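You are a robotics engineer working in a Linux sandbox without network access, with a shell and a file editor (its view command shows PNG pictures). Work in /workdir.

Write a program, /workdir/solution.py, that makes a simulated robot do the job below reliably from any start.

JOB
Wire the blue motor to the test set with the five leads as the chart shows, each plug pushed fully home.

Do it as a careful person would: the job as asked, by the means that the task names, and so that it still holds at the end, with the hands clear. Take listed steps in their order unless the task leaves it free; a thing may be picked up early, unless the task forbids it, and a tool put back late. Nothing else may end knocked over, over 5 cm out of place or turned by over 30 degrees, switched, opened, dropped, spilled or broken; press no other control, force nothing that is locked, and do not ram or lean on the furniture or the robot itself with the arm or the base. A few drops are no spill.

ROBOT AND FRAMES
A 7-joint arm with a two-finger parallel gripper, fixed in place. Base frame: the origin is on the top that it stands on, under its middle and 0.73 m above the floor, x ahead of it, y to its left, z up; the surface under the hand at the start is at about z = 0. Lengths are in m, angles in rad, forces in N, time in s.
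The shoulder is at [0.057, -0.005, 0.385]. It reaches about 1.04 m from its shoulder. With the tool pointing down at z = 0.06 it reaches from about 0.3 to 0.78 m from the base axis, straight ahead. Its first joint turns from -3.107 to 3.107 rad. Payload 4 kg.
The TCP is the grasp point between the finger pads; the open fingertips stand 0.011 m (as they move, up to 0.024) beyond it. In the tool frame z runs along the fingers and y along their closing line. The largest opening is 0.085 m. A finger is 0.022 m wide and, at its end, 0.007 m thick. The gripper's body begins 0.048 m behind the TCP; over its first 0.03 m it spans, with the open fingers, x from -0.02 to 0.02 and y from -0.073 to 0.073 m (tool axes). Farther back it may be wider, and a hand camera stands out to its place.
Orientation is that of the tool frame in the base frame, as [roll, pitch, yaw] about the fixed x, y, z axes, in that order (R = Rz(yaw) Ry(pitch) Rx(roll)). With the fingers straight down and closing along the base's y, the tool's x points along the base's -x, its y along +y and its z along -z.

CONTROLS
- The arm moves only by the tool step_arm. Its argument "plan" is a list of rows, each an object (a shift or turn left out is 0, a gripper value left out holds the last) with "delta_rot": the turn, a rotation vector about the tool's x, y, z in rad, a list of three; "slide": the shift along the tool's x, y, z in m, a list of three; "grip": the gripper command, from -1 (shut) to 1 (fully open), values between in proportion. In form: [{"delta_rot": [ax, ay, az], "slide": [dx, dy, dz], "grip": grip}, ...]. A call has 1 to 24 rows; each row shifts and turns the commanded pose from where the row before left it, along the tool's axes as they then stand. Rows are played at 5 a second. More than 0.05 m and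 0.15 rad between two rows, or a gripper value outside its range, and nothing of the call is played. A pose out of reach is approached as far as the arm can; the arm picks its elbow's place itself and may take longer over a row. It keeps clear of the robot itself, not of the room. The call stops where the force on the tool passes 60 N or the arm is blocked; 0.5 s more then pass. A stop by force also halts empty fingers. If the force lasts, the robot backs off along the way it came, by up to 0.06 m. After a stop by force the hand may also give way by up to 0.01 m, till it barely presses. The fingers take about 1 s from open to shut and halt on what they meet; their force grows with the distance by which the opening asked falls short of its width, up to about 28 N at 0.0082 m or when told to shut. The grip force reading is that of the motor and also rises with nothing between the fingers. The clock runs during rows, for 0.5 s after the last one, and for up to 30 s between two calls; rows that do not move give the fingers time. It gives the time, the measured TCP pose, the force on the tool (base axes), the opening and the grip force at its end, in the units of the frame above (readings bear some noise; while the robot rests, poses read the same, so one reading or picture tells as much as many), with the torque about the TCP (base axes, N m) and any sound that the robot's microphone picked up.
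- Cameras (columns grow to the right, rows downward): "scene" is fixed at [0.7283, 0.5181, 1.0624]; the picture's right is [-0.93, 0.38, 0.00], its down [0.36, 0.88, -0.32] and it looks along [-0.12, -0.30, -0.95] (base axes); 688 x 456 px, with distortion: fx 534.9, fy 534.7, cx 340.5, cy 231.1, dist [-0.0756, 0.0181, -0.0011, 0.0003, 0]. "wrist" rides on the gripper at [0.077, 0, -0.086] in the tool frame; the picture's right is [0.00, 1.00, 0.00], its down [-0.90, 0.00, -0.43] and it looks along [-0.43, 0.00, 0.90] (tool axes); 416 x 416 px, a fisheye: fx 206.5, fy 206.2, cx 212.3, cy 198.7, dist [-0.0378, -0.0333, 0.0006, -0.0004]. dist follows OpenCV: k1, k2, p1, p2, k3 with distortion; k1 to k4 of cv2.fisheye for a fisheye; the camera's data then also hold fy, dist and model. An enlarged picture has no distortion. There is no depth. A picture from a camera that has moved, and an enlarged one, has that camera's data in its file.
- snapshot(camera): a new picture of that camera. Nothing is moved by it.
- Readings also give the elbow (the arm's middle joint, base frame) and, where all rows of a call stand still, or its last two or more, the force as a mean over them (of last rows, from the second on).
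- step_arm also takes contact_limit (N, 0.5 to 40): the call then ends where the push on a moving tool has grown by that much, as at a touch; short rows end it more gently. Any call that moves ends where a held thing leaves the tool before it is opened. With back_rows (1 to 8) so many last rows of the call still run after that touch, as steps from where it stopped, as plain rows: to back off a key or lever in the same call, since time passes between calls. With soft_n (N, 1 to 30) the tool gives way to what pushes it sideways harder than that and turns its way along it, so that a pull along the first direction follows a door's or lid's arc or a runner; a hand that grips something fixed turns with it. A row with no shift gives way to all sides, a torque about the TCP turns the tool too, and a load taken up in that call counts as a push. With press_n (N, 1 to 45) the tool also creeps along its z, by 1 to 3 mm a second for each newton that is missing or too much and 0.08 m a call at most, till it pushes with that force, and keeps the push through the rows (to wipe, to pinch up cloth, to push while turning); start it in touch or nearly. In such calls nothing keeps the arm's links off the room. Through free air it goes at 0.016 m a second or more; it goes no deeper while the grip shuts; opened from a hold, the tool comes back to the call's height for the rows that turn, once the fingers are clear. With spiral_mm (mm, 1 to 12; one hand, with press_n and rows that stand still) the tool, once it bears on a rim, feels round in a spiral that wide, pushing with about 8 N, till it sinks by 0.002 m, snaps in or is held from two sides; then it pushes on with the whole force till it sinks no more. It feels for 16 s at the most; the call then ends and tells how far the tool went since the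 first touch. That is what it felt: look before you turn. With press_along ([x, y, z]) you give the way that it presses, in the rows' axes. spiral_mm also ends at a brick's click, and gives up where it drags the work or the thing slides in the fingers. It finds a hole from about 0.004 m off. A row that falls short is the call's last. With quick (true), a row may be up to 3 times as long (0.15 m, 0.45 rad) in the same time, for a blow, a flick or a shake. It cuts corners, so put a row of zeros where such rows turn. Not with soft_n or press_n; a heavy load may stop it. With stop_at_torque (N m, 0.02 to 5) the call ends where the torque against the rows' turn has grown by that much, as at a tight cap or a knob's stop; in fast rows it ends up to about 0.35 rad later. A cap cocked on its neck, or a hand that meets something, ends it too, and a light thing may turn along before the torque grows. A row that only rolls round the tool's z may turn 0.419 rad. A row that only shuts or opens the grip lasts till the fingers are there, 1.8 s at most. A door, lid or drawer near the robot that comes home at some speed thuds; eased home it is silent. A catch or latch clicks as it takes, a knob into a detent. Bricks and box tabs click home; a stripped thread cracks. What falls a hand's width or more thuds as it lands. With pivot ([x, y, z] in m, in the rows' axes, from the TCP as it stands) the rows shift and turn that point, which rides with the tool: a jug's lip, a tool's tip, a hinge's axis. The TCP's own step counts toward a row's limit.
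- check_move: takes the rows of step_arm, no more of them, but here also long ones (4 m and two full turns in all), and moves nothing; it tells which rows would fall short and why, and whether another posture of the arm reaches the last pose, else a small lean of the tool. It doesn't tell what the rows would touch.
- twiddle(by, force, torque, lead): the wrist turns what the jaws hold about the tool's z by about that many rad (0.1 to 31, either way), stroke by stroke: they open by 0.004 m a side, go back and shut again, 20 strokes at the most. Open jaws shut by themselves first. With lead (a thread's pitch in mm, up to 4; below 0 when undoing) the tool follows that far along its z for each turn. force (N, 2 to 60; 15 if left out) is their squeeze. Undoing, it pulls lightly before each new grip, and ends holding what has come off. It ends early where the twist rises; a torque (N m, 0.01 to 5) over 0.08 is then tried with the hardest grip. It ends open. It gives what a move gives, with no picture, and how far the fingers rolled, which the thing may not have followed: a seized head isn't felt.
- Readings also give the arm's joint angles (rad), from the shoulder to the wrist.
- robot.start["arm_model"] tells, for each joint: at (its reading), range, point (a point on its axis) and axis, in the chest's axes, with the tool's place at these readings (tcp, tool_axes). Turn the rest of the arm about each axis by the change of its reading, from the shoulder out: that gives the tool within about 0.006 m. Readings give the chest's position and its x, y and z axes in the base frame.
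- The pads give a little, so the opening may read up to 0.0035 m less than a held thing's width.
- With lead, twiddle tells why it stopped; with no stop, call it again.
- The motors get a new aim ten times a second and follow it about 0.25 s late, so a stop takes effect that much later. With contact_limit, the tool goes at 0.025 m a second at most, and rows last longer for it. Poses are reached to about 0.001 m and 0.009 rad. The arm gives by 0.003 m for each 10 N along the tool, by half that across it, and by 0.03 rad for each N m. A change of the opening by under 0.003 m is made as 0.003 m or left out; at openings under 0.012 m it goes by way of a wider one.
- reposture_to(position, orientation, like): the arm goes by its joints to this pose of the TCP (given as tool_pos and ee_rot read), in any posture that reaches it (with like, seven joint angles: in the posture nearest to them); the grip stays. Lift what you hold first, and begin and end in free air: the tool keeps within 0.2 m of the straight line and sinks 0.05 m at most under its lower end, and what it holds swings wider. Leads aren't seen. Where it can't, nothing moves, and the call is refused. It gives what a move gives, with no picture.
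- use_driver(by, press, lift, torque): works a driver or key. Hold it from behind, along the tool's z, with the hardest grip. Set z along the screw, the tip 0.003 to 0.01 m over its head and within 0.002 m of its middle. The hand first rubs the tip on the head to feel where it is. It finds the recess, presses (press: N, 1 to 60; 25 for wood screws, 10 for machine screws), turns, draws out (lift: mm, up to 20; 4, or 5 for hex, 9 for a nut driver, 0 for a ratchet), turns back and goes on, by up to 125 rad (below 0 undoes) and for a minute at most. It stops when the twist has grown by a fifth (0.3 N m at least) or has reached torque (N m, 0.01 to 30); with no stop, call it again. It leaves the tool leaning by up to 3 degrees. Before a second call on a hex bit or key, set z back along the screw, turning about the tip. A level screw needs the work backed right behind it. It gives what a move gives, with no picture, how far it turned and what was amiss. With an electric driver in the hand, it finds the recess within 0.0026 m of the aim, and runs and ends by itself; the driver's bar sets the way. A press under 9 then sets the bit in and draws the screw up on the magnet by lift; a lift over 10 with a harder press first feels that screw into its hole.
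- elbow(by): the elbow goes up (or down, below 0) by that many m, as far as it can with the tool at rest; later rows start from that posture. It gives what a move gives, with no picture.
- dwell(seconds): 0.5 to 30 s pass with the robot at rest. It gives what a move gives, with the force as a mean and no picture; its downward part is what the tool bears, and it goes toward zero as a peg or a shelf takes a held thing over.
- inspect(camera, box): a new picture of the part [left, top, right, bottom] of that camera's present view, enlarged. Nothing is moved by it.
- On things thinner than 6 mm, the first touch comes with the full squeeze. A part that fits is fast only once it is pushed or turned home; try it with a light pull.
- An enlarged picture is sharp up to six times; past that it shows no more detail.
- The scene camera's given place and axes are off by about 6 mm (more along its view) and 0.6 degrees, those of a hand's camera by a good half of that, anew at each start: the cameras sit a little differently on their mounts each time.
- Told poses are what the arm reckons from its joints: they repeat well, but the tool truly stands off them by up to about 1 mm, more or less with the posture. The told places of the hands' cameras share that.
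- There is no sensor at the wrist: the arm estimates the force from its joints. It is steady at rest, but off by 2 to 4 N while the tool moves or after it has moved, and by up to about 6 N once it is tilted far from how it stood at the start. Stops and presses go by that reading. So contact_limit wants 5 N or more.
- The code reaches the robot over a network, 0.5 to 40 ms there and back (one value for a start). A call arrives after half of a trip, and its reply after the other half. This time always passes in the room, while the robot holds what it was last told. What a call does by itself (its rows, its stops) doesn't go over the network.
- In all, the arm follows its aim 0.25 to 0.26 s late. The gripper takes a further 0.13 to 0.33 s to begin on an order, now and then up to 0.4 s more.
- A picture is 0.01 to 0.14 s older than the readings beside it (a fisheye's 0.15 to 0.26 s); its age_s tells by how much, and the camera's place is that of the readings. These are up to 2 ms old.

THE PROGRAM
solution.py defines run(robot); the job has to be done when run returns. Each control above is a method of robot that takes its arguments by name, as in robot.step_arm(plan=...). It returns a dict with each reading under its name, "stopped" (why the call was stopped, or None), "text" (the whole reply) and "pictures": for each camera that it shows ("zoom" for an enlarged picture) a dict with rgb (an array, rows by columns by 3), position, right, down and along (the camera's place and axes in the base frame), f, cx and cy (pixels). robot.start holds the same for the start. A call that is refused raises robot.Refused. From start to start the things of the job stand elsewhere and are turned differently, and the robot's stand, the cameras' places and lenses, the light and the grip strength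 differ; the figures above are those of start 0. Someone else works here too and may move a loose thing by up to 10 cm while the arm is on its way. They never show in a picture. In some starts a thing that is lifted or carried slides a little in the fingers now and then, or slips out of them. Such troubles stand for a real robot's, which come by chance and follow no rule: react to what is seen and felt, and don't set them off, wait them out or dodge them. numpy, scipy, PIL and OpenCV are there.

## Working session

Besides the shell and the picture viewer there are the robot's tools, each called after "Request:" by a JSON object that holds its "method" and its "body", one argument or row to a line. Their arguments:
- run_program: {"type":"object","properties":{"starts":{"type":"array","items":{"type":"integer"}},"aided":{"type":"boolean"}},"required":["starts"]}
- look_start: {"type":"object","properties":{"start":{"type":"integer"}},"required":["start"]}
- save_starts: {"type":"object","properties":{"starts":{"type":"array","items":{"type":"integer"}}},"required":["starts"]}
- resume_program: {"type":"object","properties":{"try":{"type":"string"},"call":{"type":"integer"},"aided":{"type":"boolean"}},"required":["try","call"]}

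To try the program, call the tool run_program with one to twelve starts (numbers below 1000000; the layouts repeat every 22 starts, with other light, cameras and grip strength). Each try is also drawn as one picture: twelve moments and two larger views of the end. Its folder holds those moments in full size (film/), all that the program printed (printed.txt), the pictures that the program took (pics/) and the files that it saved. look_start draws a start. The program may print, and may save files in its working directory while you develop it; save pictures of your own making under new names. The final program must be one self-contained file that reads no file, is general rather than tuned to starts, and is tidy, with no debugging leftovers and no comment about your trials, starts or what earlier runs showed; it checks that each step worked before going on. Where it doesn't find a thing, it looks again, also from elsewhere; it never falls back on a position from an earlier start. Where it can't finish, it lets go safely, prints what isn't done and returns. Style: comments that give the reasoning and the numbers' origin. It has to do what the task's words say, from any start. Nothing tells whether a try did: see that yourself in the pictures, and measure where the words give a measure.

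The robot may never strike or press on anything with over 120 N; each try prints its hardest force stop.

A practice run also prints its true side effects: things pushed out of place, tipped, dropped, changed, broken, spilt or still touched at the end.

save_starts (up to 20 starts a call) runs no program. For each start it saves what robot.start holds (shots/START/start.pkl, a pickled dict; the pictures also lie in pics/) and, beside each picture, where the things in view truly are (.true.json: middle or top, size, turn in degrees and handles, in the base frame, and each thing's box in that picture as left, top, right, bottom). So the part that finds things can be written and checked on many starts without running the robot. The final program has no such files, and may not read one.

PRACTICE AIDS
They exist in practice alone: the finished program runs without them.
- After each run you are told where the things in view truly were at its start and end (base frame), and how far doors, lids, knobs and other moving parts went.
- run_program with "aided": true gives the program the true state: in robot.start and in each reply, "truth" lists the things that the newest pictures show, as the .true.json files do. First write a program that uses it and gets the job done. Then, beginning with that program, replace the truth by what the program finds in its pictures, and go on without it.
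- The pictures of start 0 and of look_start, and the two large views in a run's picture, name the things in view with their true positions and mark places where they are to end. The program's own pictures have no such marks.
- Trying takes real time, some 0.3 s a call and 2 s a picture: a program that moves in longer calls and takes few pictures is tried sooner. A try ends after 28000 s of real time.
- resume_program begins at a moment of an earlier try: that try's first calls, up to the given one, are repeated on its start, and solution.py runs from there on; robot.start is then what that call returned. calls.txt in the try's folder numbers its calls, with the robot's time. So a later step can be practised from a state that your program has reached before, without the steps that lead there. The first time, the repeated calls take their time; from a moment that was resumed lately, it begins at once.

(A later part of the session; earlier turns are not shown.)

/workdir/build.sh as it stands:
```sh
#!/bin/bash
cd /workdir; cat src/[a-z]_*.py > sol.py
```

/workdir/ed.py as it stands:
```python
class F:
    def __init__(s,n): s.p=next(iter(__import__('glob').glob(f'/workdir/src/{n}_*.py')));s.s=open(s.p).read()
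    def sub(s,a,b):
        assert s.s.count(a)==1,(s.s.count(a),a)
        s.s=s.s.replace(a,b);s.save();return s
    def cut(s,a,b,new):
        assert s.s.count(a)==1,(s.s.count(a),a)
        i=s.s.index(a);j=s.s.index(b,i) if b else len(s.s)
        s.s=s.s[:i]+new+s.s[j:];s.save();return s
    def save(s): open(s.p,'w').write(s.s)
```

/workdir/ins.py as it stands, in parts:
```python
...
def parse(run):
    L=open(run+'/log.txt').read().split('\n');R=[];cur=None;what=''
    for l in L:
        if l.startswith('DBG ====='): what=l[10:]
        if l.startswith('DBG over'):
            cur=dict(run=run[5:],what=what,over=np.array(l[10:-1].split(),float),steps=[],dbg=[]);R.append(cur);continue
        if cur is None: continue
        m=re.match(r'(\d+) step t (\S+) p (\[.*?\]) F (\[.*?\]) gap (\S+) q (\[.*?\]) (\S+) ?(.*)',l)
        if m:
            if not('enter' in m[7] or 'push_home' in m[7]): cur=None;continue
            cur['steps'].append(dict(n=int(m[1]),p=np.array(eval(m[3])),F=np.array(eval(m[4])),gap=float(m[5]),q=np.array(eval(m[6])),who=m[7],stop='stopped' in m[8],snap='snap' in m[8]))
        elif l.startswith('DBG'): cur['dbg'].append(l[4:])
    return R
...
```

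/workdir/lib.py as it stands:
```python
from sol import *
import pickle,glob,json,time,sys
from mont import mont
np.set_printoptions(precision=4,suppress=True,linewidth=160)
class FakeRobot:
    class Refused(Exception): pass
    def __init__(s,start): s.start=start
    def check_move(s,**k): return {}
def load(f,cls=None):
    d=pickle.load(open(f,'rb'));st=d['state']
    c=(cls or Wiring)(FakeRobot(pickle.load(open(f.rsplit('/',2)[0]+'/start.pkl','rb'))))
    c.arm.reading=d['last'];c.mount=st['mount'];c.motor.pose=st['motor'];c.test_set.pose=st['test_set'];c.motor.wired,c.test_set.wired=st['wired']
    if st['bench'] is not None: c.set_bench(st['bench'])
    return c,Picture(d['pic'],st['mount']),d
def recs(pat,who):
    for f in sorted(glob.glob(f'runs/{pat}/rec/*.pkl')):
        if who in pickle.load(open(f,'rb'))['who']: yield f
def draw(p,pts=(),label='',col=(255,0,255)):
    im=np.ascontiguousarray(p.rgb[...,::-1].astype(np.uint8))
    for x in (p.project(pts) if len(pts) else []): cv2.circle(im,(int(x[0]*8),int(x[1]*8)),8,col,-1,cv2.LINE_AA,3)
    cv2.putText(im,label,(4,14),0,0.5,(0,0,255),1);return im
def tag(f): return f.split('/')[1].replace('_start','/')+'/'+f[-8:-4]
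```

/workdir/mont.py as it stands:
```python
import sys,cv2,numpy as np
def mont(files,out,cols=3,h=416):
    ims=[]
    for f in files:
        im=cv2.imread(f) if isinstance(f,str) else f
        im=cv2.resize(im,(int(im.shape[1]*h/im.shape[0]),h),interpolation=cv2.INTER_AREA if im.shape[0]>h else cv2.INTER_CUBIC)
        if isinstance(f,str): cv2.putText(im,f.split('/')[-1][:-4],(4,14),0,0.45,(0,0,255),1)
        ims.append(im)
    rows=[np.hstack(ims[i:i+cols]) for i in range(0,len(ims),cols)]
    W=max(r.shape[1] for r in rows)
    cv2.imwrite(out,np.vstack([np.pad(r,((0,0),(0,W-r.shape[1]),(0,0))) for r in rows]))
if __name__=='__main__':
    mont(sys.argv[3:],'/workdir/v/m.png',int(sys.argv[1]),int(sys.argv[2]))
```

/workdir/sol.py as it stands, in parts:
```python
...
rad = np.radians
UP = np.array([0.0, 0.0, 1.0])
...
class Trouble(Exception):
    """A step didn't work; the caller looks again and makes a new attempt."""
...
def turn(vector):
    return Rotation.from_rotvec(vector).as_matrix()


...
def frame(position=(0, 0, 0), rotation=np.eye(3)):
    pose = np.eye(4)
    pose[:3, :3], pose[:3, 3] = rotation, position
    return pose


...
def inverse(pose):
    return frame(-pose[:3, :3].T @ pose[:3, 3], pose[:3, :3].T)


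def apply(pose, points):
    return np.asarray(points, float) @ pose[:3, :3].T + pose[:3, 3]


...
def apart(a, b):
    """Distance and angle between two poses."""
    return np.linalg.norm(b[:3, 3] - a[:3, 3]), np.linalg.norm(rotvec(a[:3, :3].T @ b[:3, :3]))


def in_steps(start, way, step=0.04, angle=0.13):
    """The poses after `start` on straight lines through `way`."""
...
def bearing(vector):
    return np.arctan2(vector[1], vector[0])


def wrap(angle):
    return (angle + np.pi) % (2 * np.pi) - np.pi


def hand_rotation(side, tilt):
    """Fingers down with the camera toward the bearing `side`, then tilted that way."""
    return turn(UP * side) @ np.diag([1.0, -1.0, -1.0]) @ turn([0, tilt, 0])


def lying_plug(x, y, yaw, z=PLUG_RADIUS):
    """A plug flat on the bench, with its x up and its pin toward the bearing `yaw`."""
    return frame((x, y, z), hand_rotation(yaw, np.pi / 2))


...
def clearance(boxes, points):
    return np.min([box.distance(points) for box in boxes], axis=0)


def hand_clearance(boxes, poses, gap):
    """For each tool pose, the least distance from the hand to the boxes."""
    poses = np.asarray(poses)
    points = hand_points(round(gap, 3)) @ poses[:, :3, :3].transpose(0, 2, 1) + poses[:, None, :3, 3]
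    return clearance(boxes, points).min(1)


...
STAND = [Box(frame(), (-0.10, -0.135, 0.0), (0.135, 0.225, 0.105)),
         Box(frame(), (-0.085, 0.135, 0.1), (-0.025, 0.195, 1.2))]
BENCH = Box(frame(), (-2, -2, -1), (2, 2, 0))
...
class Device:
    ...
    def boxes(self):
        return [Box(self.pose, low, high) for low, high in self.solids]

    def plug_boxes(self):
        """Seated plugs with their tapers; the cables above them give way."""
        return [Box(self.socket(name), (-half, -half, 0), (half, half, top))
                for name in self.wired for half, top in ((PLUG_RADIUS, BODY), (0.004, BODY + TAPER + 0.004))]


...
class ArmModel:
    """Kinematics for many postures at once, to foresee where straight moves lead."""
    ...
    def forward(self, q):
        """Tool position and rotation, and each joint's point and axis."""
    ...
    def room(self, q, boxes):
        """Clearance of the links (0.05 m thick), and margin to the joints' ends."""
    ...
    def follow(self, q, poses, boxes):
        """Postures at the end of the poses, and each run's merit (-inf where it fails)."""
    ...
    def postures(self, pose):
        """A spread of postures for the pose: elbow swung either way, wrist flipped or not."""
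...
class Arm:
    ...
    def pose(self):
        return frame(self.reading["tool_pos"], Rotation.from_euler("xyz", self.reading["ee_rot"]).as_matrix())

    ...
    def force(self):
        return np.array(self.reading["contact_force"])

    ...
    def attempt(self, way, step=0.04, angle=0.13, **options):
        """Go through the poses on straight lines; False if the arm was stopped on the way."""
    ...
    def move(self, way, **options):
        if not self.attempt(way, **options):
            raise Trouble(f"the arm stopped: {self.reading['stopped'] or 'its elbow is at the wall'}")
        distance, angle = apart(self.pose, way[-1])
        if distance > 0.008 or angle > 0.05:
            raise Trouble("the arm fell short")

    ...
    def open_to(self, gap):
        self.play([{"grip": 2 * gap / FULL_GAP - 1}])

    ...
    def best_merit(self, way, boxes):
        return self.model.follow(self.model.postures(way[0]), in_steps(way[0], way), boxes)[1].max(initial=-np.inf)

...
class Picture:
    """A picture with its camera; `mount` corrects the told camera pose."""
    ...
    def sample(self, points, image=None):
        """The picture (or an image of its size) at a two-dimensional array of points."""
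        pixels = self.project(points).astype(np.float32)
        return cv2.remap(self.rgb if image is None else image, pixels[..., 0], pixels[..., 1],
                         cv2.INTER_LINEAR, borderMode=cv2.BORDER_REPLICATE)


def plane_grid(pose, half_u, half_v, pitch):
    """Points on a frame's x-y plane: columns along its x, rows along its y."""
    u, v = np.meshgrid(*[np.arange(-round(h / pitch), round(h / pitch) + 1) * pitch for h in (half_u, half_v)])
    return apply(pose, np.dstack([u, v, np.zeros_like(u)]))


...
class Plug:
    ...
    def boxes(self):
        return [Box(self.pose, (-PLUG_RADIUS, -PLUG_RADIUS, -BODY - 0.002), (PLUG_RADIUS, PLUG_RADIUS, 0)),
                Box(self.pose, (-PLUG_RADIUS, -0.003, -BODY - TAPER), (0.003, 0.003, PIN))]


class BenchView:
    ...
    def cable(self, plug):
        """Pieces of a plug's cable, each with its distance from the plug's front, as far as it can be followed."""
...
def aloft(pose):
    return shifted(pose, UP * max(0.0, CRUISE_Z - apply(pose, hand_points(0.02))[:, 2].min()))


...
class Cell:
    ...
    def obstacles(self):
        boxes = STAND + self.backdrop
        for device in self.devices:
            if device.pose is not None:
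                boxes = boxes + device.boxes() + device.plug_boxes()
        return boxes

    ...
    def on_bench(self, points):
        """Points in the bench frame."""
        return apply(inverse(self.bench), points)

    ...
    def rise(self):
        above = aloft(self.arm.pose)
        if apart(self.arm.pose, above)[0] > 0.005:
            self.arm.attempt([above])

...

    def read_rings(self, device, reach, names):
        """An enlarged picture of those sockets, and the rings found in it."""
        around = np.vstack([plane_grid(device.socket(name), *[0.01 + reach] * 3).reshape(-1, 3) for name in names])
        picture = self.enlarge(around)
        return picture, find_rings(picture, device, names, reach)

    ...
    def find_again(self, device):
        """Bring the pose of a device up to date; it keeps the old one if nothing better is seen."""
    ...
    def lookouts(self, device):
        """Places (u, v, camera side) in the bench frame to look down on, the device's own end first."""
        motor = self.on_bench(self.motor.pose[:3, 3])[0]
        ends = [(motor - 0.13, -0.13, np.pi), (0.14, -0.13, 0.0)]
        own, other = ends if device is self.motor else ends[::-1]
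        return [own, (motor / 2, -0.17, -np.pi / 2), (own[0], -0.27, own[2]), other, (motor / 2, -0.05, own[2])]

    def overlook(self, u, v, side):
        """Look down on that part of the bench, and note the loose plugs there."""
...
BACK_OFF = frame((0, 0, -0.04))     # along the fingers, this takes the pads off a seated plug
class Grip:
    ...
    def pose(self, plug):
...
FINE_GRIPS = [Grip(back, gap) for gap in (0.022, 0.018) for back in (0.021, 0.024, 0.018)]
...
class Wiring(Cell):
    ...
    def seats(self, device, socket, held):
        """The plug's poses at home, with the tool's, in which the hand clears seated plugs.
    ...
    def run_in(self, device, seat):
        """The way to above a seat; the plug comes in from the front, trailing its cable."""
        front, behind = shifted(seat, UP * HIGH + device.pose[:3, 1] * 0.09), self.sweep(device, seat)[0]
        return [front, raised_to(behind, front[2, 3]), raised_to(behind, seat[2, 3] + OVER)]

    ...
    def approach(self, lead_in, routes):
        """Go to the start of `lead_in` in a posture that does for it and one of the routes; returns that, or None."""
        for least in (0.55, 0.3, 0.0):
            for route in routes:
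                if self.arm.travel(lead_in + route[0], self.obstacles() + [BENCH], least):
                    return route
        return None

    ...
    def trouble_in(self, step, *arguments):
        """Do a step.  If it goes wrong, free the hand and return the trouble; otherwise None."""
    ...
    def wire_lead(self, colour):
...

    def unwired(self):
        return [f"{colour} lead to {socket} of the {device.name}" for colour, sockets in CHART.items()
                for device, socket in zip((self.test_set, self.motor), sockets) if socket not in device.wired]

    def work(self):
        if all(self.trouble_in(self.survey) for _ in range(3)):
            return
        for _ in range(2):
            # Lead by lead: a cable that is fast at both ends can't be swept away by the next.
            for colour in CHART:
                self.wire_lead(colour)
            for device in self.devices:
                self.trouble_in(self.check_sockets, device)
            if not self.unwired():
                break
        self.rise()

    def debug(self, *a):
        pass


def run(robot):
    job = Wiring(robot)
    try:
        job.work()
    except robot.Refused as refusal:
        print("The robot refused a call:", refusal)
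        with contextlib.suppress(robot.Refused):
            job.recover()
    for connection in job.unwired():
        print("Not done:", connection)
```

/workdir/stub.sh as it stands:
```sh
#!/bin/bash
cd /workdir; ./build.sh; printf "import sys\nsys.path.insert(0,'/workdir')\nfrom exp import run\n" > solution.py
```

```bash
cd /workdir; cat > t.py <<'EOF'
from lib import *
SHAFT, TOE, HEEL = np.array([(-0.100, 0, -0.0785), (0.052, 0, -0.138), (0.105, 0, -0.133)])
def about(point, vector): return frame(point) @ frame(rotation=turn(vector)) @ frame(-point)
def tipped(pitch, swing):
    first = about(TOE, (0, min(pitch, rad(5.4)), 0));heel = apply(first, HEEL)
    return about(heel, UP*swing) @ about(heel, (0, max(0, pitch - rad(5.4)), 0)) @ first
for f in ['020_start51/rec/0089','020_start76/rec/0087','020_start59/rec/0090']:
    c,p,_=load(f'runs/{f}.pkl');M=c.motor.pose;print(f,M[:2,3])
    S=rad(42);P=rad(14)
    mo=[tipped(p,s) for p,s in [(0,0),(rad(5.4),0),(P,0),(P,S/3),(P,2*S/3),(P,S),(rad(5.4),S),(0,S)]]
    for flip,lean in((0,0),(1,0),(0,20),(1,20)):
        row=[]
        for roll in(-55,-40,-25,-10,10,25,40):
            R=turn([rad(roll),0,0])@hand_rotation(np.pi*(1-flip),rad(lean)*(2*flip-1))
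            g=frame(SHAFT-R@(0,0,.008),R)
            way=[M@m@g for m in mo];pre=way[0]@frame((0,0,-.045));post=way[-1]@frame((0,0,-.045))
            way=[aloft(pre),pre]+way+[post,aloft(post)];B=STAND+c.backdrop+[BENCH]
            row.append('%5.2f/%3d'%(max(-1,c.arm.best_merit(way,B)),1000*hand_clearance(B,in_steps(way[0],way),.03).min()))
        print(flip,lean,*row,'| own',round(hand_clearance(c.motor.boxes()[:4],[M@g],.014).min(),3))
    c.motor.pose=M@mo[-1];held=inverse(FINE_GRIPS[0].pose(lying_plug(0,0,0)))@lying_plug(0,0,0)
    print('seats',[(int(np.degrees(l)),round(float(c.arm.best_merit(c.run_in(c.motor,s)+[s],c.obstacles()+[BENCH])),2)) for l,s in c.seats(c.motor,'U2',held)], 'gap to stand',clearance(STAND,apply(c.motor.pose,(-.114,0,-.0785))).round(3))
EOF
python t.py
```

```text
020_start51/rec/0089 [0.2673 0.2567]
0 0  0.55/-14  0.47/ -8 -1.00/  6 -1.00/ 16 -1.00/ 12 -1.00/ -2 -1.00/-25 | own -0.001
1 0  0.55/-14  0.47/ -8 -1.00/  6 -1.00/ 16 -1.00/ 12 -1.00/ -2 -1.00/-24 | own -0.001
0 20 -1.00/-40 -1.00/-23 -1.00/ -8 -1.00/  1 -1.00/ -3 -1.00/-11 -1.00/-19 | own -0.001
1 20 -1.00/-40 -1.00/-23 -1.00/ -8 -1.00/  1 -1.00/ -3 -1.00/-11 -1.00/-24 | own -0.001
seats [(-90, 0.8), (-75, 1.0), (-105, 0.35), (-59, 1.0), (-119, -inf), (-45, 1.0)] gap to stand 0.071
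020_start76/rec/0087 [0.3764 0.1948]
0 0  0.24/  8 -1.00/  5 -1.00/  1 -1.00/  2 -1.00/ -9 -1.00/-24 -1.00/-48 | own -0.001
1 0  0.25/  8 -1.00/  5 -1.00/  1 -1.00/  2 -1.00/ -9 -1.00/-24 -1.00/-38 | own -0.001
0 20 -1.00/  2 -1.00/  2 -1.00/  1 -1.00/ -1 -1.00/-17 -1.00/-29 -1.00/-49 | own -0.001
1 20 -1.00/  6 -1.00/  2 -1.00/  1 -1.00/ -1 -1.00/-17 -1.00/-29 -1.00/-49 | own -0.001
seats [(-90, 0.99), (-75, 1.0), (-105, 0.52), (-59, 1.0), (-119, 0.21), (-45, 0.83)] gap to stand 0.197
020_start59/rec/0090 [0.3843 0.1358]
0 0 -1.00/  8 -1.00/  4 -1.00/  2 -1.00/  1 -1.00/-15 -1.00/-27 -1.00/-49 | own -0.001
1 0 -1.00/  8 -1.00/  4 -1.00/  2 -1.00/  1 -1.00/-15 -1.00/-27 -1.00/-44 | own -0.001
0 20 -1.00/  3 -1.00/  4 -1.00/  3 -1.00/  1 -1.00/-15 -1.00/-28 -1.00/-48 | own -0.001
1 20 -1.00/  7 -1.00/  4 -1.00/  3 -1.00/  1 -1.00/-15 -1.00/-28 -1.00/-48 | own -0.001
seats [(-90, 0.76), (-75, 1.0), (-105, 0.32), (-59, 1.0), (-45, 0.85)] gap to stand 0.197
```

```bash
cd /workdir; cat > sw.py <<'EOF'
from lib import *
SHAFT, TOE, HEEL = np.array([(-0.100, 0, -0.0785), (0.052, 0, -0.138), (0.105, 0, -0.133)])
def about(point, vector): return frame(point) @ frame(rotation=turn(vector)) @ frame(-point)
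def tipped(pitch, swing):
    first = about(TOE, (0, min(pitch, rad(5.4)), 0));heel = apply(first, HEEL)
    return about(heel, UP*swing) @ about(heel, (0, max(0, pitch - rad(5.4)), 0)) @ first
EOF
cat > t.py <<'EOF'
from sw import *
for f in ['020_start51/rec/0089','020_start76/rec/0087','020_start59/rec/0090']:
    c,p,_=load(f'runs/{f}.pkl');M=c.motor.pose;print(f,c.on_bench(M[:3,3]).round(2),np.degrees(bearing(M[:3,0])-bearing(c.bench[:3,0])).round())
    P=rad(14);B=STAND+c.backdrop+[BENCH];m=c.arm.model
    for roll in (-55,-35,-15):
      for S in rad([0,25,35,42]):
        R=turn([rad(roll),0,0])@hand_rotation(np.pi,0);g=frame(SHAFT-R@(0,0,.008),R)
        pose=M@tipped(0,S)@g;q=m.postures(pose)
        if not len(q): print(roll,S,'none');continue
        free=[m.room(q,[b])[0] for b in B];mar=m.room(q,B)[1];i=np.argmax(np.minimum(np.min(free,0)/.08,mar/.35))
        print(roll,int(np.degrees(S)+.5),'hand',[int(1000*hand_clearance([b],[pose],.03)[0]) for b in B],'links',[int(1000*x[i]) for x in free],'margin',mar[i].round(2),q[i].round(1))
print(m.low,m.high)
EOF
python t.py; grep -h -o "wiring chart[^;]*" -r runs/*/truth* 2>/dev/null | head -3; python - <<'EOF'
import json,glob,numpy as np
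for n in range(22):
    th=[]
    for f in glob.glob(f'/workdir/shots/{n}/**/*.true.json',recursive=True)+glob.glob(f'/workdir/shots/{n+22}/**/*.true.json',recursive=True): th+=json.load(open(f))['things']
    g=lambda s:next((t for t in th if t['name']==s),None)
    a,b=g('motor test set'),g('wiring chart')
    if a and b:
        y=np.radians(0 if a['centre'][1]>-.05 else -45);d=np.subtract(b['centre'],a['centre']);print(n,round(d[0]*np.cos(y)+d[1]*np.sin(y),2),round(-d[0]*np.sin(y)+d[1]*np.cos(y),2),end='; ')
EOF
```

```text
020_start51/rec/0089 [-0.31 -0.26  0.14] -1.0
-55 0 hand [22, 163, 165, 356, 32] links [194, 143, 312, 300, 143] margin 0.59 [ 1.2  1.3 -0.3  1.5  0.4  1.5  1.4]
-55 25 hand [-4, 83, 96, 267, 32] links [100, 101, 292, 308, 143] margin 0.63 [ 1.4  1.2 -0.2  1.9  0.6  1.1  1.4]
-55 35 hand [-6, 79, 65, 236, 32] links [65, 67, 264, 313, 143] margin 0.46 [ 1.5  1.2 -0.1  2.1  0.7  0.9  1.4]
-55 42 hand [-9, 71, 43, 217, 32] links [47, 52, 243, 316, 143] margin 0.34 [ 1.6  1.2 -0.   2.2  0.8  0.8  1.3]
-35 0 hand [18, 142, 160, 354, 33] links [175, 214, 258, 243, 201] margin 0.73 [ 0.8  1.2 -0.8  1.8 -2.3 -1.3 -2.2]
-35 25 hand [3, 86, 91, 264, 33] links [111, 134, 240, 238, 200] margin 0.36 [ 0.8  1.3 -1.   2.2  1.2  1.4  0.9]
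-35 35 hand [-4, 85, 61, 233, 33] links [98, 108, 184, 221, 200] margin 0.21 [ 0.6  1.6 -1.2  2.3 -1.8 -1.8 -2.4]
-35 42 hand [-1, 91, 39, 210, 33] links [95, 88, 160, 211, 200] margin 0.11 [ 0.6  1.7 -1.3  2.4 -1.7 -1.9 -2.4]
-15 0 hand [16, 120, 159, 330, 38] links [156, 180, 210, 192, 235] margin 0.39 [ 0.5  1.3 -1.2  2.1  1.3  1.2  0.6]
-15 25 hand [8, 100, 89, 241, 38] links [131, 133, 108, 164, 235] margin 0.09 [ 0.4  1.8 -1.6  2.4 -1.7 -1.9 -2.5]
-15 0.6108652381980153 none
-15 0.7330382858376184 none
020_start76/rec/0087 [-0.28 -0.27  0.14] 5.0
-55 0 hand [45, 203, 136, 332, 32] links [165, 151, 329, 338, 144] margin 0.79 [ 1.1  1.2 -0.1  1.6  0.5  1.3  1.7]
-55 25 hand [21, 175, 62, 247, 32] links [72, 76, 262, 364, 143] margin 0.41 [1.5 1.2 0.3 2.1 0.6 0.7 1.8]
-55 35 hand [25, 178, 31, 218, 32] links [60, 147, 231, 288, 143] margin 0.27 [ 0.7  1.4 -0.6  2.3  1.5  1.5  1. ]
-55 42 hand [32, 178, 8, 200, 32] links [60, 129, 208, 246, 143] margin 0.16 [ 0.5  1.6 -0.8  2.4  1.6  1.9  1. ]
-35 0 hand [46, 200, 130, 331, 33] links [167, 257, 259, 234, 201] margin 0.61 [ 0.5  1.2 -0.9  1.9  1.1  1.4  1.1]
-35 25 hand [55, 190, 56, 243, 33] links [128, 196, 205, 197, 201] margin 0.23 [ 0.3  1.4 -1.   2.3  1.5  1.6  1.1]
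-35 35 hand [68, 199, 26, 213, 33] links [128, 182, 184, 177, 201] margin 0.09 [ 0.3  1.4 -1.   2.4  1.6  1.6  1.2]
-35 42 hand [78, 215, 3, 182, 33] links [131, 183, 114, 136, 201] margin 0.01 [ 0.1  1.6 -1.2  2.5 -1.4 -2.  -1.8]
-15 0 hand [56, 200, 128, 306, 38] links [177, 250, 125, 140, 235] margin 0.34 [ 0.1  1.6 -1.5  2.2 -1.7 -1.7 -2.2]
-15 25 hand [75, 214, 54, 222, 38] links [177, 237, 166, 99, 235] margin 0.1 [-0.   1.3 -1.1  2.4  1.6  1.3  1.3]
-15 35 hand [97, 234, 23, 188, 38] links [184, 246, 140, 36, 235] margin 0.05 [-0.2  1.3 -1.2  2.5  1.7  1.4  1.6]
-15 42 hand [118, 257, 2, 161, 38] links [192, 257, 139, 31, 235] margin 0.04 [-0.2  1.2 -1.   2.5  1.8  1.2  1.7]
020_start59/rec/0090 [-0.28 -0.28  0.14] 2.0
-55 0 hand [47, 208, 133, 330, 32] links [144, 166, 324, 377, 143] margin 0.75 [ 1.   1.2 -0.   1.8  0.5  1.1  1.6]
-55 25 hand [28, 183, 60, 243, 32] links [72, 179, 260, 328, 143] margin 0.32 [ 0.7  1.3 -0.6  2.2  1.3  1.4  1. ]
-55 35 hand [29, 187, 30, 213, 32] links [66, 146, 230, 276, 143] margin 0.16 [ 0.4  1.6 -0.8  2.4  1.6  1.8  0.9]
-55 42 hand [35, 186, 8, 195, 32] links [65, 136, 208, 269, 143] margin 0.05 [ 0.4  1.6 -0.7  2.5  1.7  1.9  0.9]
-35 0 hand [52, 207, 127, 329, 33] links [159, 262, 244, 240, 201] margin 0.49 [ 0.3  1.3 -1.   2.   1.2  1.5  1. ]
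-35 25 hand [58, 198, 55, 240, 33] links [133, 199, 214, 214, 200] margin 0.12 [ 0.2  1.4 -1.   2.4  1.6  1.6  1.1]
-35 0.6108652381980153 none
-35 0.7330382858376184 none
-15 0 hand [63, 208, 125, 305, 38] links [182, 256, 138, 147, 235] margin 0.23 [-0.   1.5 -1.4  2.3 -1.6 -1.6 -2.2]
-15 25 hand [77, 224, 53, 218, 38] links [180, 244, 165, 76, 235] margin 0.02 [-0.2  1.3 -1.2  2.5  1.7  1.4  1.4]
-15 0.6108652381980153 none
-15 0.7330382858376184 none
[-3.0543 -2.1991 -3.0543  0.0349 -3.0543 -2.042  -3.0543] [3.0543 2.1991 3.0543 2.5307 3.0543 2.042  3.0543]
7 0.14 -0.22; 
```

```bash
cd /workdir; cat > t.py <<'EOF'
from sw import *
ims=[]
for f in ['020_start51/rec/0082','020_start51/rec/0089','020_start76/rec/0080','021_start54/rec/0101','021_start37/rec/0105','021_start37/rec/0110']:
    c,p,d=load(f'runs/{f}.pkl');M=c.motor.pose
    if 'zoom' in str(d['who']) or not d['who']: p=Picture(d['pic'],np.eye(4))
    g=plane_grid(M@frame((0,0.02,-.136)),.25,.12,.0007)[::-1]
    im=np.ascontiguousarray(p.sample(g)[...,::-1].astype(np.float32)*1.2).clip(0,255).astype(np.uint8)
    px=lambda q:(int((q[0]+.25)/.0007),int((.14-q[1])/.0007))
    for S,col in((0,(0,255,255)),(25,(255,0,255)),(35,(0,255,0))):
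        q=apply(tipped(0,rad(S)),[(-.054,-.062,0),(-.054,.062,0),(.054,.062,0),(.054,-.062,0)])
        cv2.polylines(im,[np.array([px(x) for x in q])],True,col,1)
    cv2.putText(im,f,(4,14),0,.5,(0,0,255),1);ims.append(im)
mont(ims,'v/m.png',2,343)
EOF
python t.py
```

```text
(no output)
```

View /workdir/v/m.png

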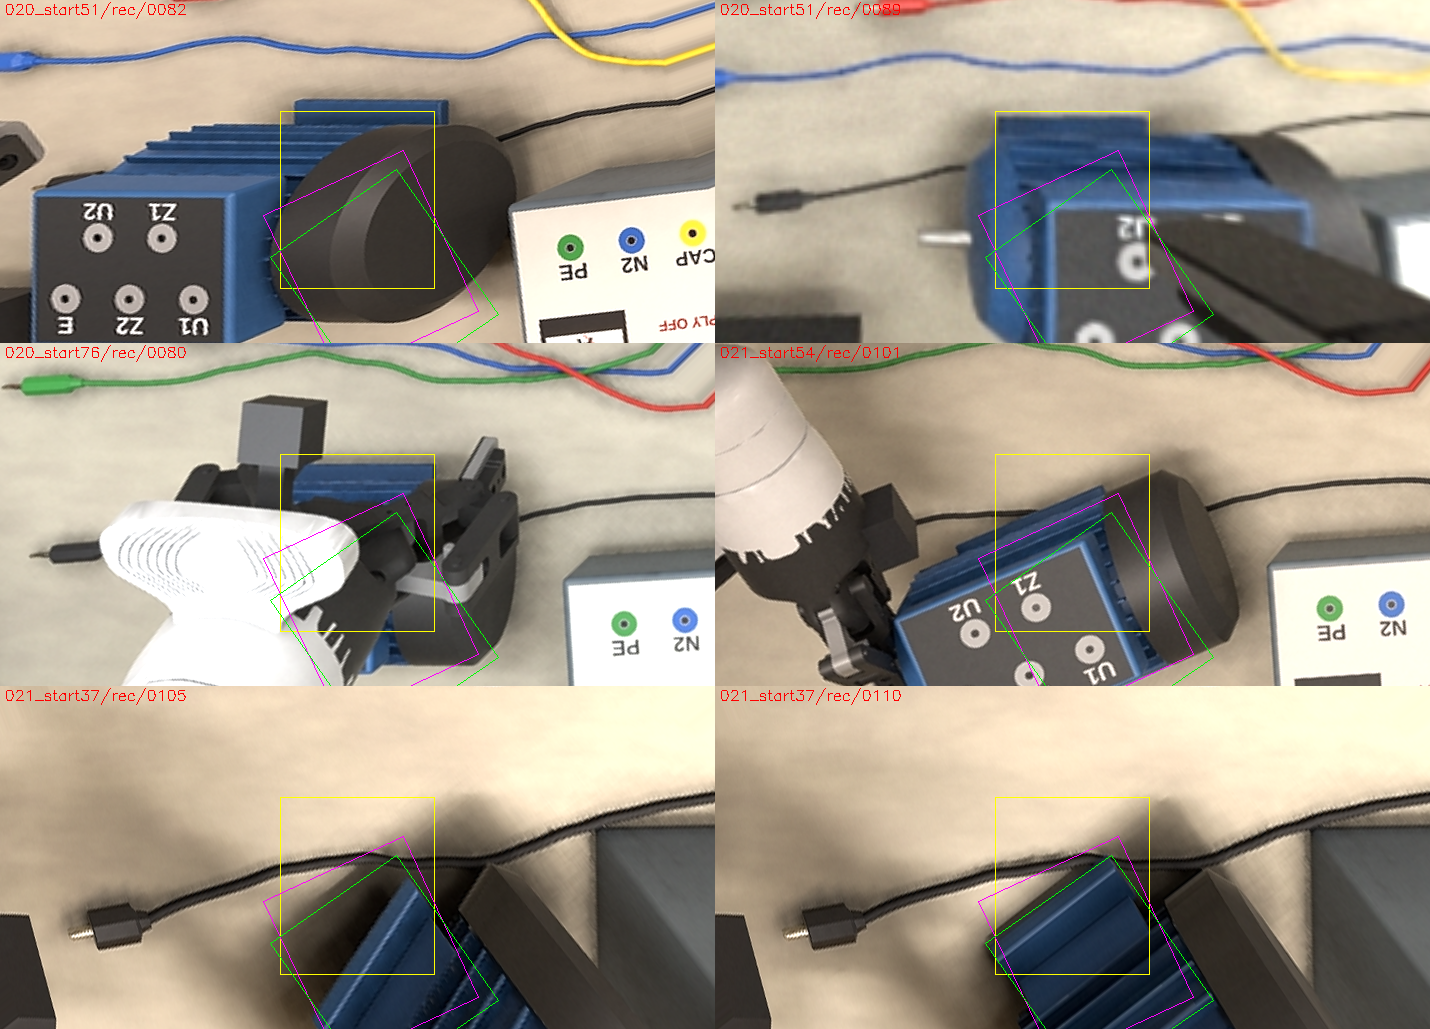

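```bash
cd /workdir; cat > t.py <<'EOF'
from sw import *
import re
for r,a,b in(('021_start54',95,100),('021_start37',96,108)):
    m=ArmModel(pickle.load(open(f'runs/{r}/start.pkl','rb')))
    for l in open(f'runs/{r}/log.txt'):
        w=l.split()
        if w[0].isdigit() and a<=int(w[0])<=b and w[1]=='step':
            F=np.array(eval(re.search(r'F (\[.*?\])',l)[1]));q=np.array([eval(re.search(r'q (\[.*?\])',l)[1])])
            p,R,pts,ax=m.forward(q);tq=lambda at,F:np.einsum('ij,ij->i',np.cross(at-pts[0],F),ax[0])
            g=tq(p[0]-R[0][:,2]*.11,[0,0,-17.])
            print(r[-2:],w[0],(tq(p[0],F)+g).round(1),tq(p[0],F)[4:].round(1),'STOP' if 'stopped' in l else '')
for n in (97,101):
    print(pickle.load(open(f'runs/021_start54/rec/{n:04d}.pkl','rb'))['last']['text'][:900].replace('\n',' | '))
EOF
python t.py
```

```text
54 95 [ 1.3 14.1 -2.8 -1.8 -1.5 -8.9 -0. ] [-1.6 -6.1 -0. ] 
54 96 [ 0.  15.6 -1.4 -0.1 -1.3 -8.2 -0. ] [-1.4 -5.5 -0. ] 
54 98 [ 0.9 13.2 -3.1 -0.8 -1.9 -8.  -0. ] [-1.9 -5.2 -0. ] 
54 99 [ 1.  11.6 -3.4 -2.  -1.1 -7.7 -0. ] [-1.2 -5.  -0. ] 
54 100 [-0.2 11.7 -2.  -1.9 -0.4 -7.2 -0. ] [-0.7 -4.6 -0. ] STOP
37 96 [ 1.  15.1 -0.6  1.4 -2.2 -7.5  0. ] [-3.1 -4.8  0. ] 
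37 97 [ 0.9 14.6 -0.2  1.1 -1.6 -7.3  0. ] [-2.2 -4.7  0. ] 
37 98 [-0.3 14.4  1.3  1.5 -0.8 -6.5  0. ] [-1.4 -3.9  0. ] 
37 100 [-0.7 12.3  1.1 -3.2  2.8 -8.4 -0. ] [ 2.1 -5.7 -0. ] 
37 101 [-0.2 11.3 -0.5 -2.7  1.5 -7.8 -0. ] [ 0.8 -5.  -0. ] 
37 102 [-0.2 10.7 -1.5 -2.5  0.8 -7.5 -0. ] [-0.2 -4.9  0. ] 
37 103 [-1.6 11.7 -0.7 -0.1 -1.  -7.2  0. ] [-2.2 -4.6  0. ] 
37 104 [-2.8 12.4 -1.1 -0.4 -0.6 -7.8  0. ] [-1.7 -5.2  0. ] 
37 106 [-3.5 12.6 -0.3  0.3 -1.  -7.5  0. ] [-2.2 -4.9  0. ] 
37 107 [-2.3  9.5 -0.6 -0.4 -0.6 -5.7  0. ] [-2.1 -3.2  0. ] 
37 108 [-1.7  9.4 -1.5 -1.  -0.  -6.   0. ] [-1.6 -3.9  0. ] 
time_s: 110.8 | tool_pos: [0.296, 0.1953, 0.0978] | ee_rot: [-2.21, -0.218, -3.049] | contact_force: [-5.7, -4.8, -25.0] | wrist_torque: [-0.05, -0.23, -0.64] | finger_gap: 0.0115 | gripper_force: 28.4 | joint angles: [0.881, 1.164, -0.284, 1.567, 0.567, 1.445, 1.836] | elbow: [0.3098, 0.2941, 0.5531] | joints allow a turn about the tool's z of: [6.283, -1.571] | chest position: [0.0001, -0.0, 0.3848] | chest axes: [[1.0, 0.0, -0.0002], [0.0, 1.0, -0.0001], [0.0002, 0.0001, 1.0]]
time_s: 117.4 | tool_pos: [0.3058, 0.1286, 0.0923] | ee_rot: [-2.222, -0.215, -2.69] | contact_force: [-3.2, -2.8, -20.2] | wrist_torque: [0.51, -0.33, -0.52] | finger_gap: 0.0124 | gripper_force: 27.8 | joint angles: [0.948, 1.096, -0.251, 1.944, 0.85, 1.178, 1.761] | elbow: [0.2829, 0.3, 0.579] | joints allow a turn about the tool's z of: [6.283, -1.745] | chest position: [0.0001, -0.0, 0.3848] | chest axes: [[1.0, 0.0, -0.0002], [0.0, 1.0, -0.0001], [0.0002, 0.0001, 1.0]] | stops so far: 1 | stopped in row 7: the arm was blocked; the commanded pose is now the measured one
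```

```bash
cd /workdir; cat > t.py <<'EOF'
from sw import *
SH=np.array((-.104,0,-.0785))
for f in ['020_start51/rec/0089','020_start76/rec/0087','020_start59/rec/0090']:
    c,p,_=load(f'runs/{f}.pkl');M=c.motor.pose;print(f);m=c.arm.model;B=STAND+c.backdrop+[BENCH]
    for lean,flip in((0,0),(12,0),(12,1),(20,0)):
      for S in ((30,36) if '51' in f else (40,)):
        P=rad(16);S=rad(S);row=[]
        mo=[tipped(p,s) for p,s in [(0,0),(rad(5.4),0),(P,0),(P,S/3),(P,2*S/3),(P,S),(rad(5.4),S),(0,S)]]
        for roll in(-60,-50,-40,-30):
            R=turn([rad(roll),0,0])@hand_rotation(np.pi*(1-flip),rad(lean)*(1-2*flip))
            g=frame(SH-R@(0,0,.008),R)
            way=[M@x@g for x in mo];pre=way[0]@frame((0,0,-.035));post=way[-1]@frame((0,0,-.035))
            way=[pre]+way+[post];q=m.postures(way[0]);tau=np.zeros(len(q));mer=np.ones(len(q))
            for i,(a,b) in enumerate(zip(way,way[1:])):
                q,me=m.follow(q,in_steps(a,[b]),B);mer=np.minimum(mer,me)
                if 2<=i<=5:
                    pp,RR,pts,ax=m.forward(q)
                    t=np.einsum('nij,nij->ni',np.cross(pp[:,None]-pts,[0,0,-21.])+np.cross((pp-RR[:,:,2]*.11)[:,None]-pts,[0,0,-17.]),ax)
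                    tau=np.maximum(tau,abs(t[:,4:]).max(1))
            ok=mer>0
            row.append('%4.2f t%3.1f-%3.1f h%3d |'%(max(0,mer.max()),tau[ok].min() if ok.any() else 0,tau[mer.argmax()],1000*hand_clearance(STAND+[BENCH],in_steps(way[0],way),.02).min()))
        print('%2d'%lean,flip,int(np.degrees(S)+.5),*row)
EOF
python t.py
```

```text
020_start51/rec/0089
 0 0 30 0.98 t7.0-8.6 h-12 | 1.00 t6.1-6.7 h -5 | 0.99 t5.0-5.2 h -4 | 0.61 t4.2-4.4 h -1 |
 0 0 36 0.68 t7.0-8.7 h-14 | 0.87 t6.1-7.8 h-12 | 0.72 t5.0-5.2 h -8 | 0.36 t4.3-4.4 h -4 |
12 0 30 0.90 t7.2-9.0 h -6 | 1.00 t6.3-7.9 h  8 | 1.00 t5.6-6.0 h  9 | 1.00 t5.0-5.4 h  9 |
12 0 36 0.90 t7.2-9.0 h -6 | 1.00 t6.3-7.9 h  4 | 1.00 t5.7-6.0 h  6 | 0.80 t5.0-5.5 h  8 |
12 1 30 0.89 t7.4-9.0 h -4 | 1.00 t6.1-7.4 h  0 | 1.00 t5.6-6.4 h  9 | 1.00 t4.9-5.4 h  9 |
12 1 36 0.89 t7.4-9.0 h-14 | 1.00 t6.2-7.4 h  0 | 1.00 t5.7-6.5 h  6 | 0.80 t5.0-5.7 h  8 |
20 0 30 0.71 t7.5-9.2 h  0 | 1.00 t6.4-8.1 h 12 | 1.00 t6.1-6.2 h 17 | 1.00 t5.6-5.8 h 17 |
20 0 36 0.71 t7.6-9.2 h -3 | 1.00 t6.5-8.1 h 12 | 1.00 t6.1-6.3 h 17 | 1.00 t5.8-5.8 h 18 |
020_start76/rec/0087
 0 0 40 0.50 t8.0-8.7 h 12 | 0.37 t6.0-7.1 h 36 | 0.00 t0.0-6.4 h 36 | 0.00 t0.0-5.4 h 36 |
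12 0 40 0.82 t7.4-8.7 h 27 | 0.88 t6.7-8.0 h 34 | 0.71 t5.9-6.9 h 34 | 0.62 t4.8-6.0 h 35 |
12 1 40 0.82 t7.0-8.9 h 27 | 0.88 t6.3-8.0 h 34 | 0.71 t5.4-7.0 h 34 | 0.62 t5.0-6.0 h 35 |
20 0 40 0.85 t7.6-8.5 h 25 | 1.00 t6.9-8.6 h 34 | 1.00 t6.1-7.8 h 34 | 1.00 t5.7-7.0 h 34 |
020_start59/rec/0090
 0 0 40 0.37 t7.6-7.9 h 16 | 0.00 t0.0-7.2 h 35 | 0.00 t0.0-6.4 h 36 | 0.00 t0.0-5.4 h 36 |
12 0 40 0.82 t7.2-8.8 h 27 | 0.59 t6.5-7.6 h 34 | 0.43 t5.9-6.8 h 34 | 0.37 t4.9-6.0 h 35 |
12 1 40 0.82 t6.8-8.9 h 27 | 0.59 t6.2-7.6 h 34 | 0.43 t5.3-6.8 h 34 | 0.37 t4.8-6.0 h 35 |
20 0 40 1.00 t7.6-9.2 h 24 | 0.94 t6.9-8.4 h 34 | 0.82 t6.1-7.5 h 33 | 0.77 t5.5-6.7 h 34 |
```

```bash
cd /workdir; cat > t.py <<'EOF'
from sw import *
ims=[]
for f in ['020_start51/rec/0089','020_start76/rec/0087']+[x[5:-4] for x in list(recs('022_start31','read_rings'))[:0]]:
    c,p,d=load(f'runs/{f}.pkl');M=c.motor.pose
    eye=apply(inverse(M),p.pose[:3,3]);a=np.arctan2(eye[1],eye[2]+.0785);print(eye.round(2))
    g=plane_grid(M@frame((-.08,0,-.0785),turn([-a,0,0])),.06,.075,.0003)[::-1]
    im=np.ascontiguousarray(p.sample(g)[...,::-1].astype(np.float32)*1.3).clip(0,255).astype(np.uint8)
    for u in np.arange(-.12,-.05,.01): x=int((u+.14)/.0003);cv2.line(im,(x,0),(x,40),(0,255,255),1);cv2.putText(im,str(int(round(-u*100))),(x-6,55),0,.4,(0,255,255),1)
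    ims.append(im)
for f in ['021_start37/rec/0087','021_start37/rec/0105','021_start37/rec/0110']:
    c,p,d=load(f'runs/{f}.pkl');im=draw(p);h=im.shape[0];ims.append(im[h//4:h*3//4,h//4:h*3//4] if '87' in f else im[:h*3//5,h*2//5:])
mont(ims,'v/m.png',5,340)
EOF
python t.py
```

```text
[-0.13  0.13  0.24]
[-0.12  0.15  0.24]
```

View /workdir/v/m.png

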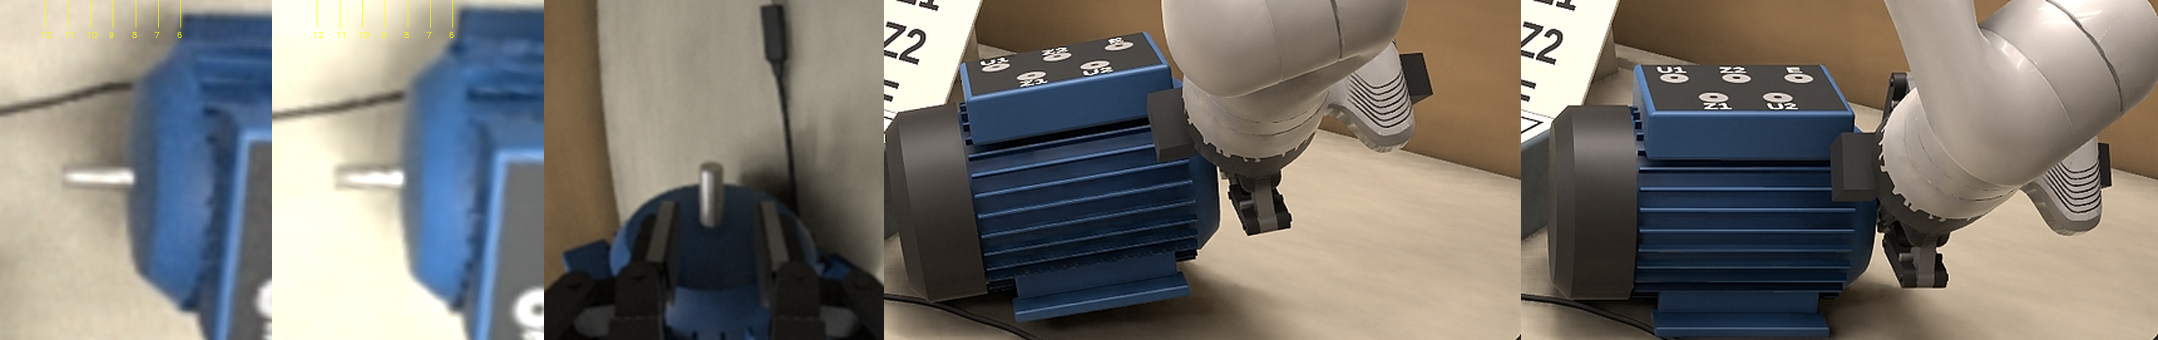

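```bash
cd /workdir; cp -r src src_ctx8; python - <<'EOF'
from ed import F
e=F('e')
i=e.s.index("    def unwired(self):");tail=e.s[i:];e.s=e.s[:i].rstrip()+"\n\n    def debug(self, *a):\n        pass\n";e.save()
open('src/f_job.py','w').write('''

# ---------------------------------------------------------------- a lead that runs under the motor

# In the motor's frame: where its shaft is gripped, and what it tips over when that is raised:
# the rear edge of its feet and then, from 5.4 degrees on, the rim of its fan cover.
SHAFT, TOE, HEEL = np.array([(-0.105, 0, -0.0785), (0.052, 0, -0.138), (0.105, 0, -0.133)])
TOE_PITCH = rad(5.4)
LIFT_PITCH = rad(17)    # the feet clear a cable by 0.004 m, though the arm sags
SWING = rad(42)         # takes the front foot 0.05 m back, over a cable that lies just inside it


def about(point, vector):
    return frame(point) @ frame(rotation=turn(vector)) @ frame(-point)


def tipped(pitch, swing):
    """The motor's motion, in its own frame, as its shaft is raised and swung toward the back."""
    on_toes = about(TOE, (0, min(pitch, TOE_PITCH), 0))
    heel = apply(on_toes, HEEL)
    return about(heel, UP * swing) @ about(heel, (0, max(0.0, pitch - TOE_PITCH), 0)) @ on_toes


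class Job(Wiring):
    def pinned(self):
        """The colour of a lead that runs between the motor's feet, where no plug can pass; or None."""
        for plug in self.overlook(*self.lookouts(self.motor)[0]):
            pieces = list(self.overview.cable(plug))
            u, v, _ = apply(inverse(self.motor.pose), (pieces[-1][1] if pieces else plug).pose[:3, 3])
            # A cable that goes round the feet keeps 0.05 m or more from the motor's axis.
            if -0.125 < u < 0 and abs(v) < 0.04:
                return plug.colour
        return None

    def lifts(self, swing):
        """Ways to take the shaft and set the motor down turned by the swing, or else by most of it.

        Each is the turn and the tool's poses.  The motor is too heavy to lift, but its shaft
        end weighs 22 N.  The hand comes from the front, so that one finger lies under the
        shaft, and leans over the motor, away from the robot's stand.
        """
        others = STAND + self.backdrop + self.test_set.boxes() + self.test_set.plug_boxes() + [BENCH]
        for part, roll in itertools.product((1.0, 0.85, 0.7), rad([-40, -30, -48])):
            rotation = turn([roll, 0, 0]) @ hand_rotation(np.pi, rad(12))
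            grip = frame(SHAFT - rotation @ (0, 0, 0.008), rotation)
            stages = [(0, 0), (TOE_PITCH, 0), *((LIFT_PITCH, turned) for turned in np.linspace(0, part * swing, 5)),
                      (TOE_PITCH, part * swing), (0, part * swing)]
            way = [self.motor.pose @ tipped(*stage) @ grip for stage in stages]
            way = [aloft(way[0] @ BACK_OFF), way[0] @ BACK_OFF, *way, way[-1] @ BACK_OFF]
            if hand_clearance(others, in_steps(way[0], way, step=0.015), 0.02).min() > 0.002:
                yield way, part * swing

    def swing_motor(self, swing):
        """Raise the motor by its shaft, turn it about its fan cover, and see where it stands."""
        arm = self.arm
        self.rise()
        lift = self.approach([], list(self.lifts(swing)))
        if not lift:
            raise Trouble("the motor's shaft is out of reach")
        (_, before, grip, *way, _), turned = lift
        self.debug("lift", np.degrees(turned).round(), np.degrees(np.arccos(-grip[2, 2])).round())
        arm.open_to(0.028)
        arm.move([before])
        if arm.attempt([grip], step=0.005, contact_limit=10):
            arm.open_to(0)
            poses = in_steps(grip, way, step=0.005, angle=0.03)
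            # The load is near the wrist's limit; where the arm stalls, it goes on from there.
            for _ in range(4):
                if arm.gap < 0.008 or arm.attempt(poses, step=0.02):     # the shaft is 0.012 m thick
                    break
                poses = poses[np.argmin([apart(arm.pose, pose)[0] for pose in poses[:-1] or poses]) + 1:] or poses
                self.debug("stall", len(poses), arm.gap)
            self.debug("set down", arm.force.tolist(), arm.gap)
            arm.open_to(0.028)
            self.motor.pose = self.motor.pose @ tipped(0, turned)
        arm.attempt([arm.pose @ BACK_OFF], step=0.01)
        self.find_again(self.motor)

    def turn_motor(self, yaw):
        """Turn the motor till its axis has that bearing."""
        for _ in range(3):
            swing = wrap(yaw - bearing(self.motor.pose[:3, 0]))
            self.debug("=====", "turn", np.degrees(swing).round(), self.motor.pose[:3, 3].round(4))
            if abs(swing) < rad(7):
                return
            self.trouble_in(self.swing_motor, swing)

    def free_lead(self):
        """If the motor stands over a lead: turn it off that, wire the lead, and turn it back."""
        colour, yaw = self.pinned(), bearing(self.motor.pose[:3, 0])
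        if colour:
            self.turn_motor(yaw + SWING)
            self.wire_lead(colour)
            self.turn_motor(yaw)

'''+tail.replace("    def debug(self, *a):\n        pass\n\n","").replace("Wiring(robot)","Job(robot)").replace("""        for _ in range(2):
            # Lead by""","""        for _ in range(2):
            self.trouble_in(self.free_lead)
            # Lead by"""))
EOF
tail -42 src/f_job.py; ./stub.sh; sed -i 's/cls or Wiring/cls or Job/' lib.py; cat > t.py <<'EOF'
from lib import *
for f in ['020_start51/rec/0089','020_start76/rec/0087','020_start59/rec/0090']:
    c,p,_=load(f'runs/{f}.pkl')
    print([(int(np.degrees(s)),int(np.degrees(np.arccos(-w[2][2,2]))),round(float(c.arm.best_merit(w,c.obstacles()+[BENCH])),2)) for w,s in c.lifts(SWING)])
EOF
python t.py
```

```text
            self.debug("=====", "turn", np.degrees(swing).round(), self.motor.pose[:3, 3].round(4))
            if abs(swing) < rad(7):
                return
            self.trouble_in(self.swing_motor, swing)

    def free_lead(self):
        """If the motor stands over a lead: turn it off that, wire the lead, and turn it back."""
        colour, yaw = self.pinned(), bearing(self.motor.pose[:3, 0])
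        if colour:
            self.turn_motor(yaw + SWING)
            self.wire_lead(colour)
            self.turn_motor(yaw)

    def unwired(self):
        return [f"{colour} lead to {socket} of the {device.name}" for colour, sockets in CHART.items()
                for device, socket in zip((self.test_set, self.motor), sockets) if socket not in device.wired]

    def work(self):
        if all(self.trouble_in(self.survey) for _ in range(3)):
            return
        for _ in range(2):
            self.trouble_in(self.free_lead)
            # Lead by lead: a cable that is fast at both ends can't be swept away by the next.
            for colour in CHART:
                self.wire_lead(colour)
            for device in self.devices:
                self.trouble_in(self.check_sockets, device)
            if not self.unwired():
                break
        self.rise()


def run(robot):
    job = Job(robot)
    try:
        job.work()
    except robot.Refused as refusal:
        print("The robot refused a call:", refusal)
        with contextlib.suppress(robot.Refused):
            job.recover()
    for connection in job.unwired():
        print("Not done:", connection)
[(42, 41, 0.77), (42, 32, 0.6), (35, 41, 0.76), (35, 32, 0.81), (35, 49, 0.61), (29, 41, 0.73), (29, 32, 0.93), (29, 49, 0.61)]
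[(42, 41, 0.63), (42, 32, 0.56), (42, 49, 0.63), (35, 41, 0.76), (35, 32, 0.72), (35, 49, 0.61), (29, 41, 0.74), (29, 32, 0.9), (29, 49, 0.62)]
[(42, 41, 0.36), (42, 31, 0.33), (42, 48, 0.47), (35, 41, 0.56), (35, 31, 0.47), (35, 48, 0.61), (29, 41, 0.74), (29, 31, 0.62), (29, 48, 0.62)]
```

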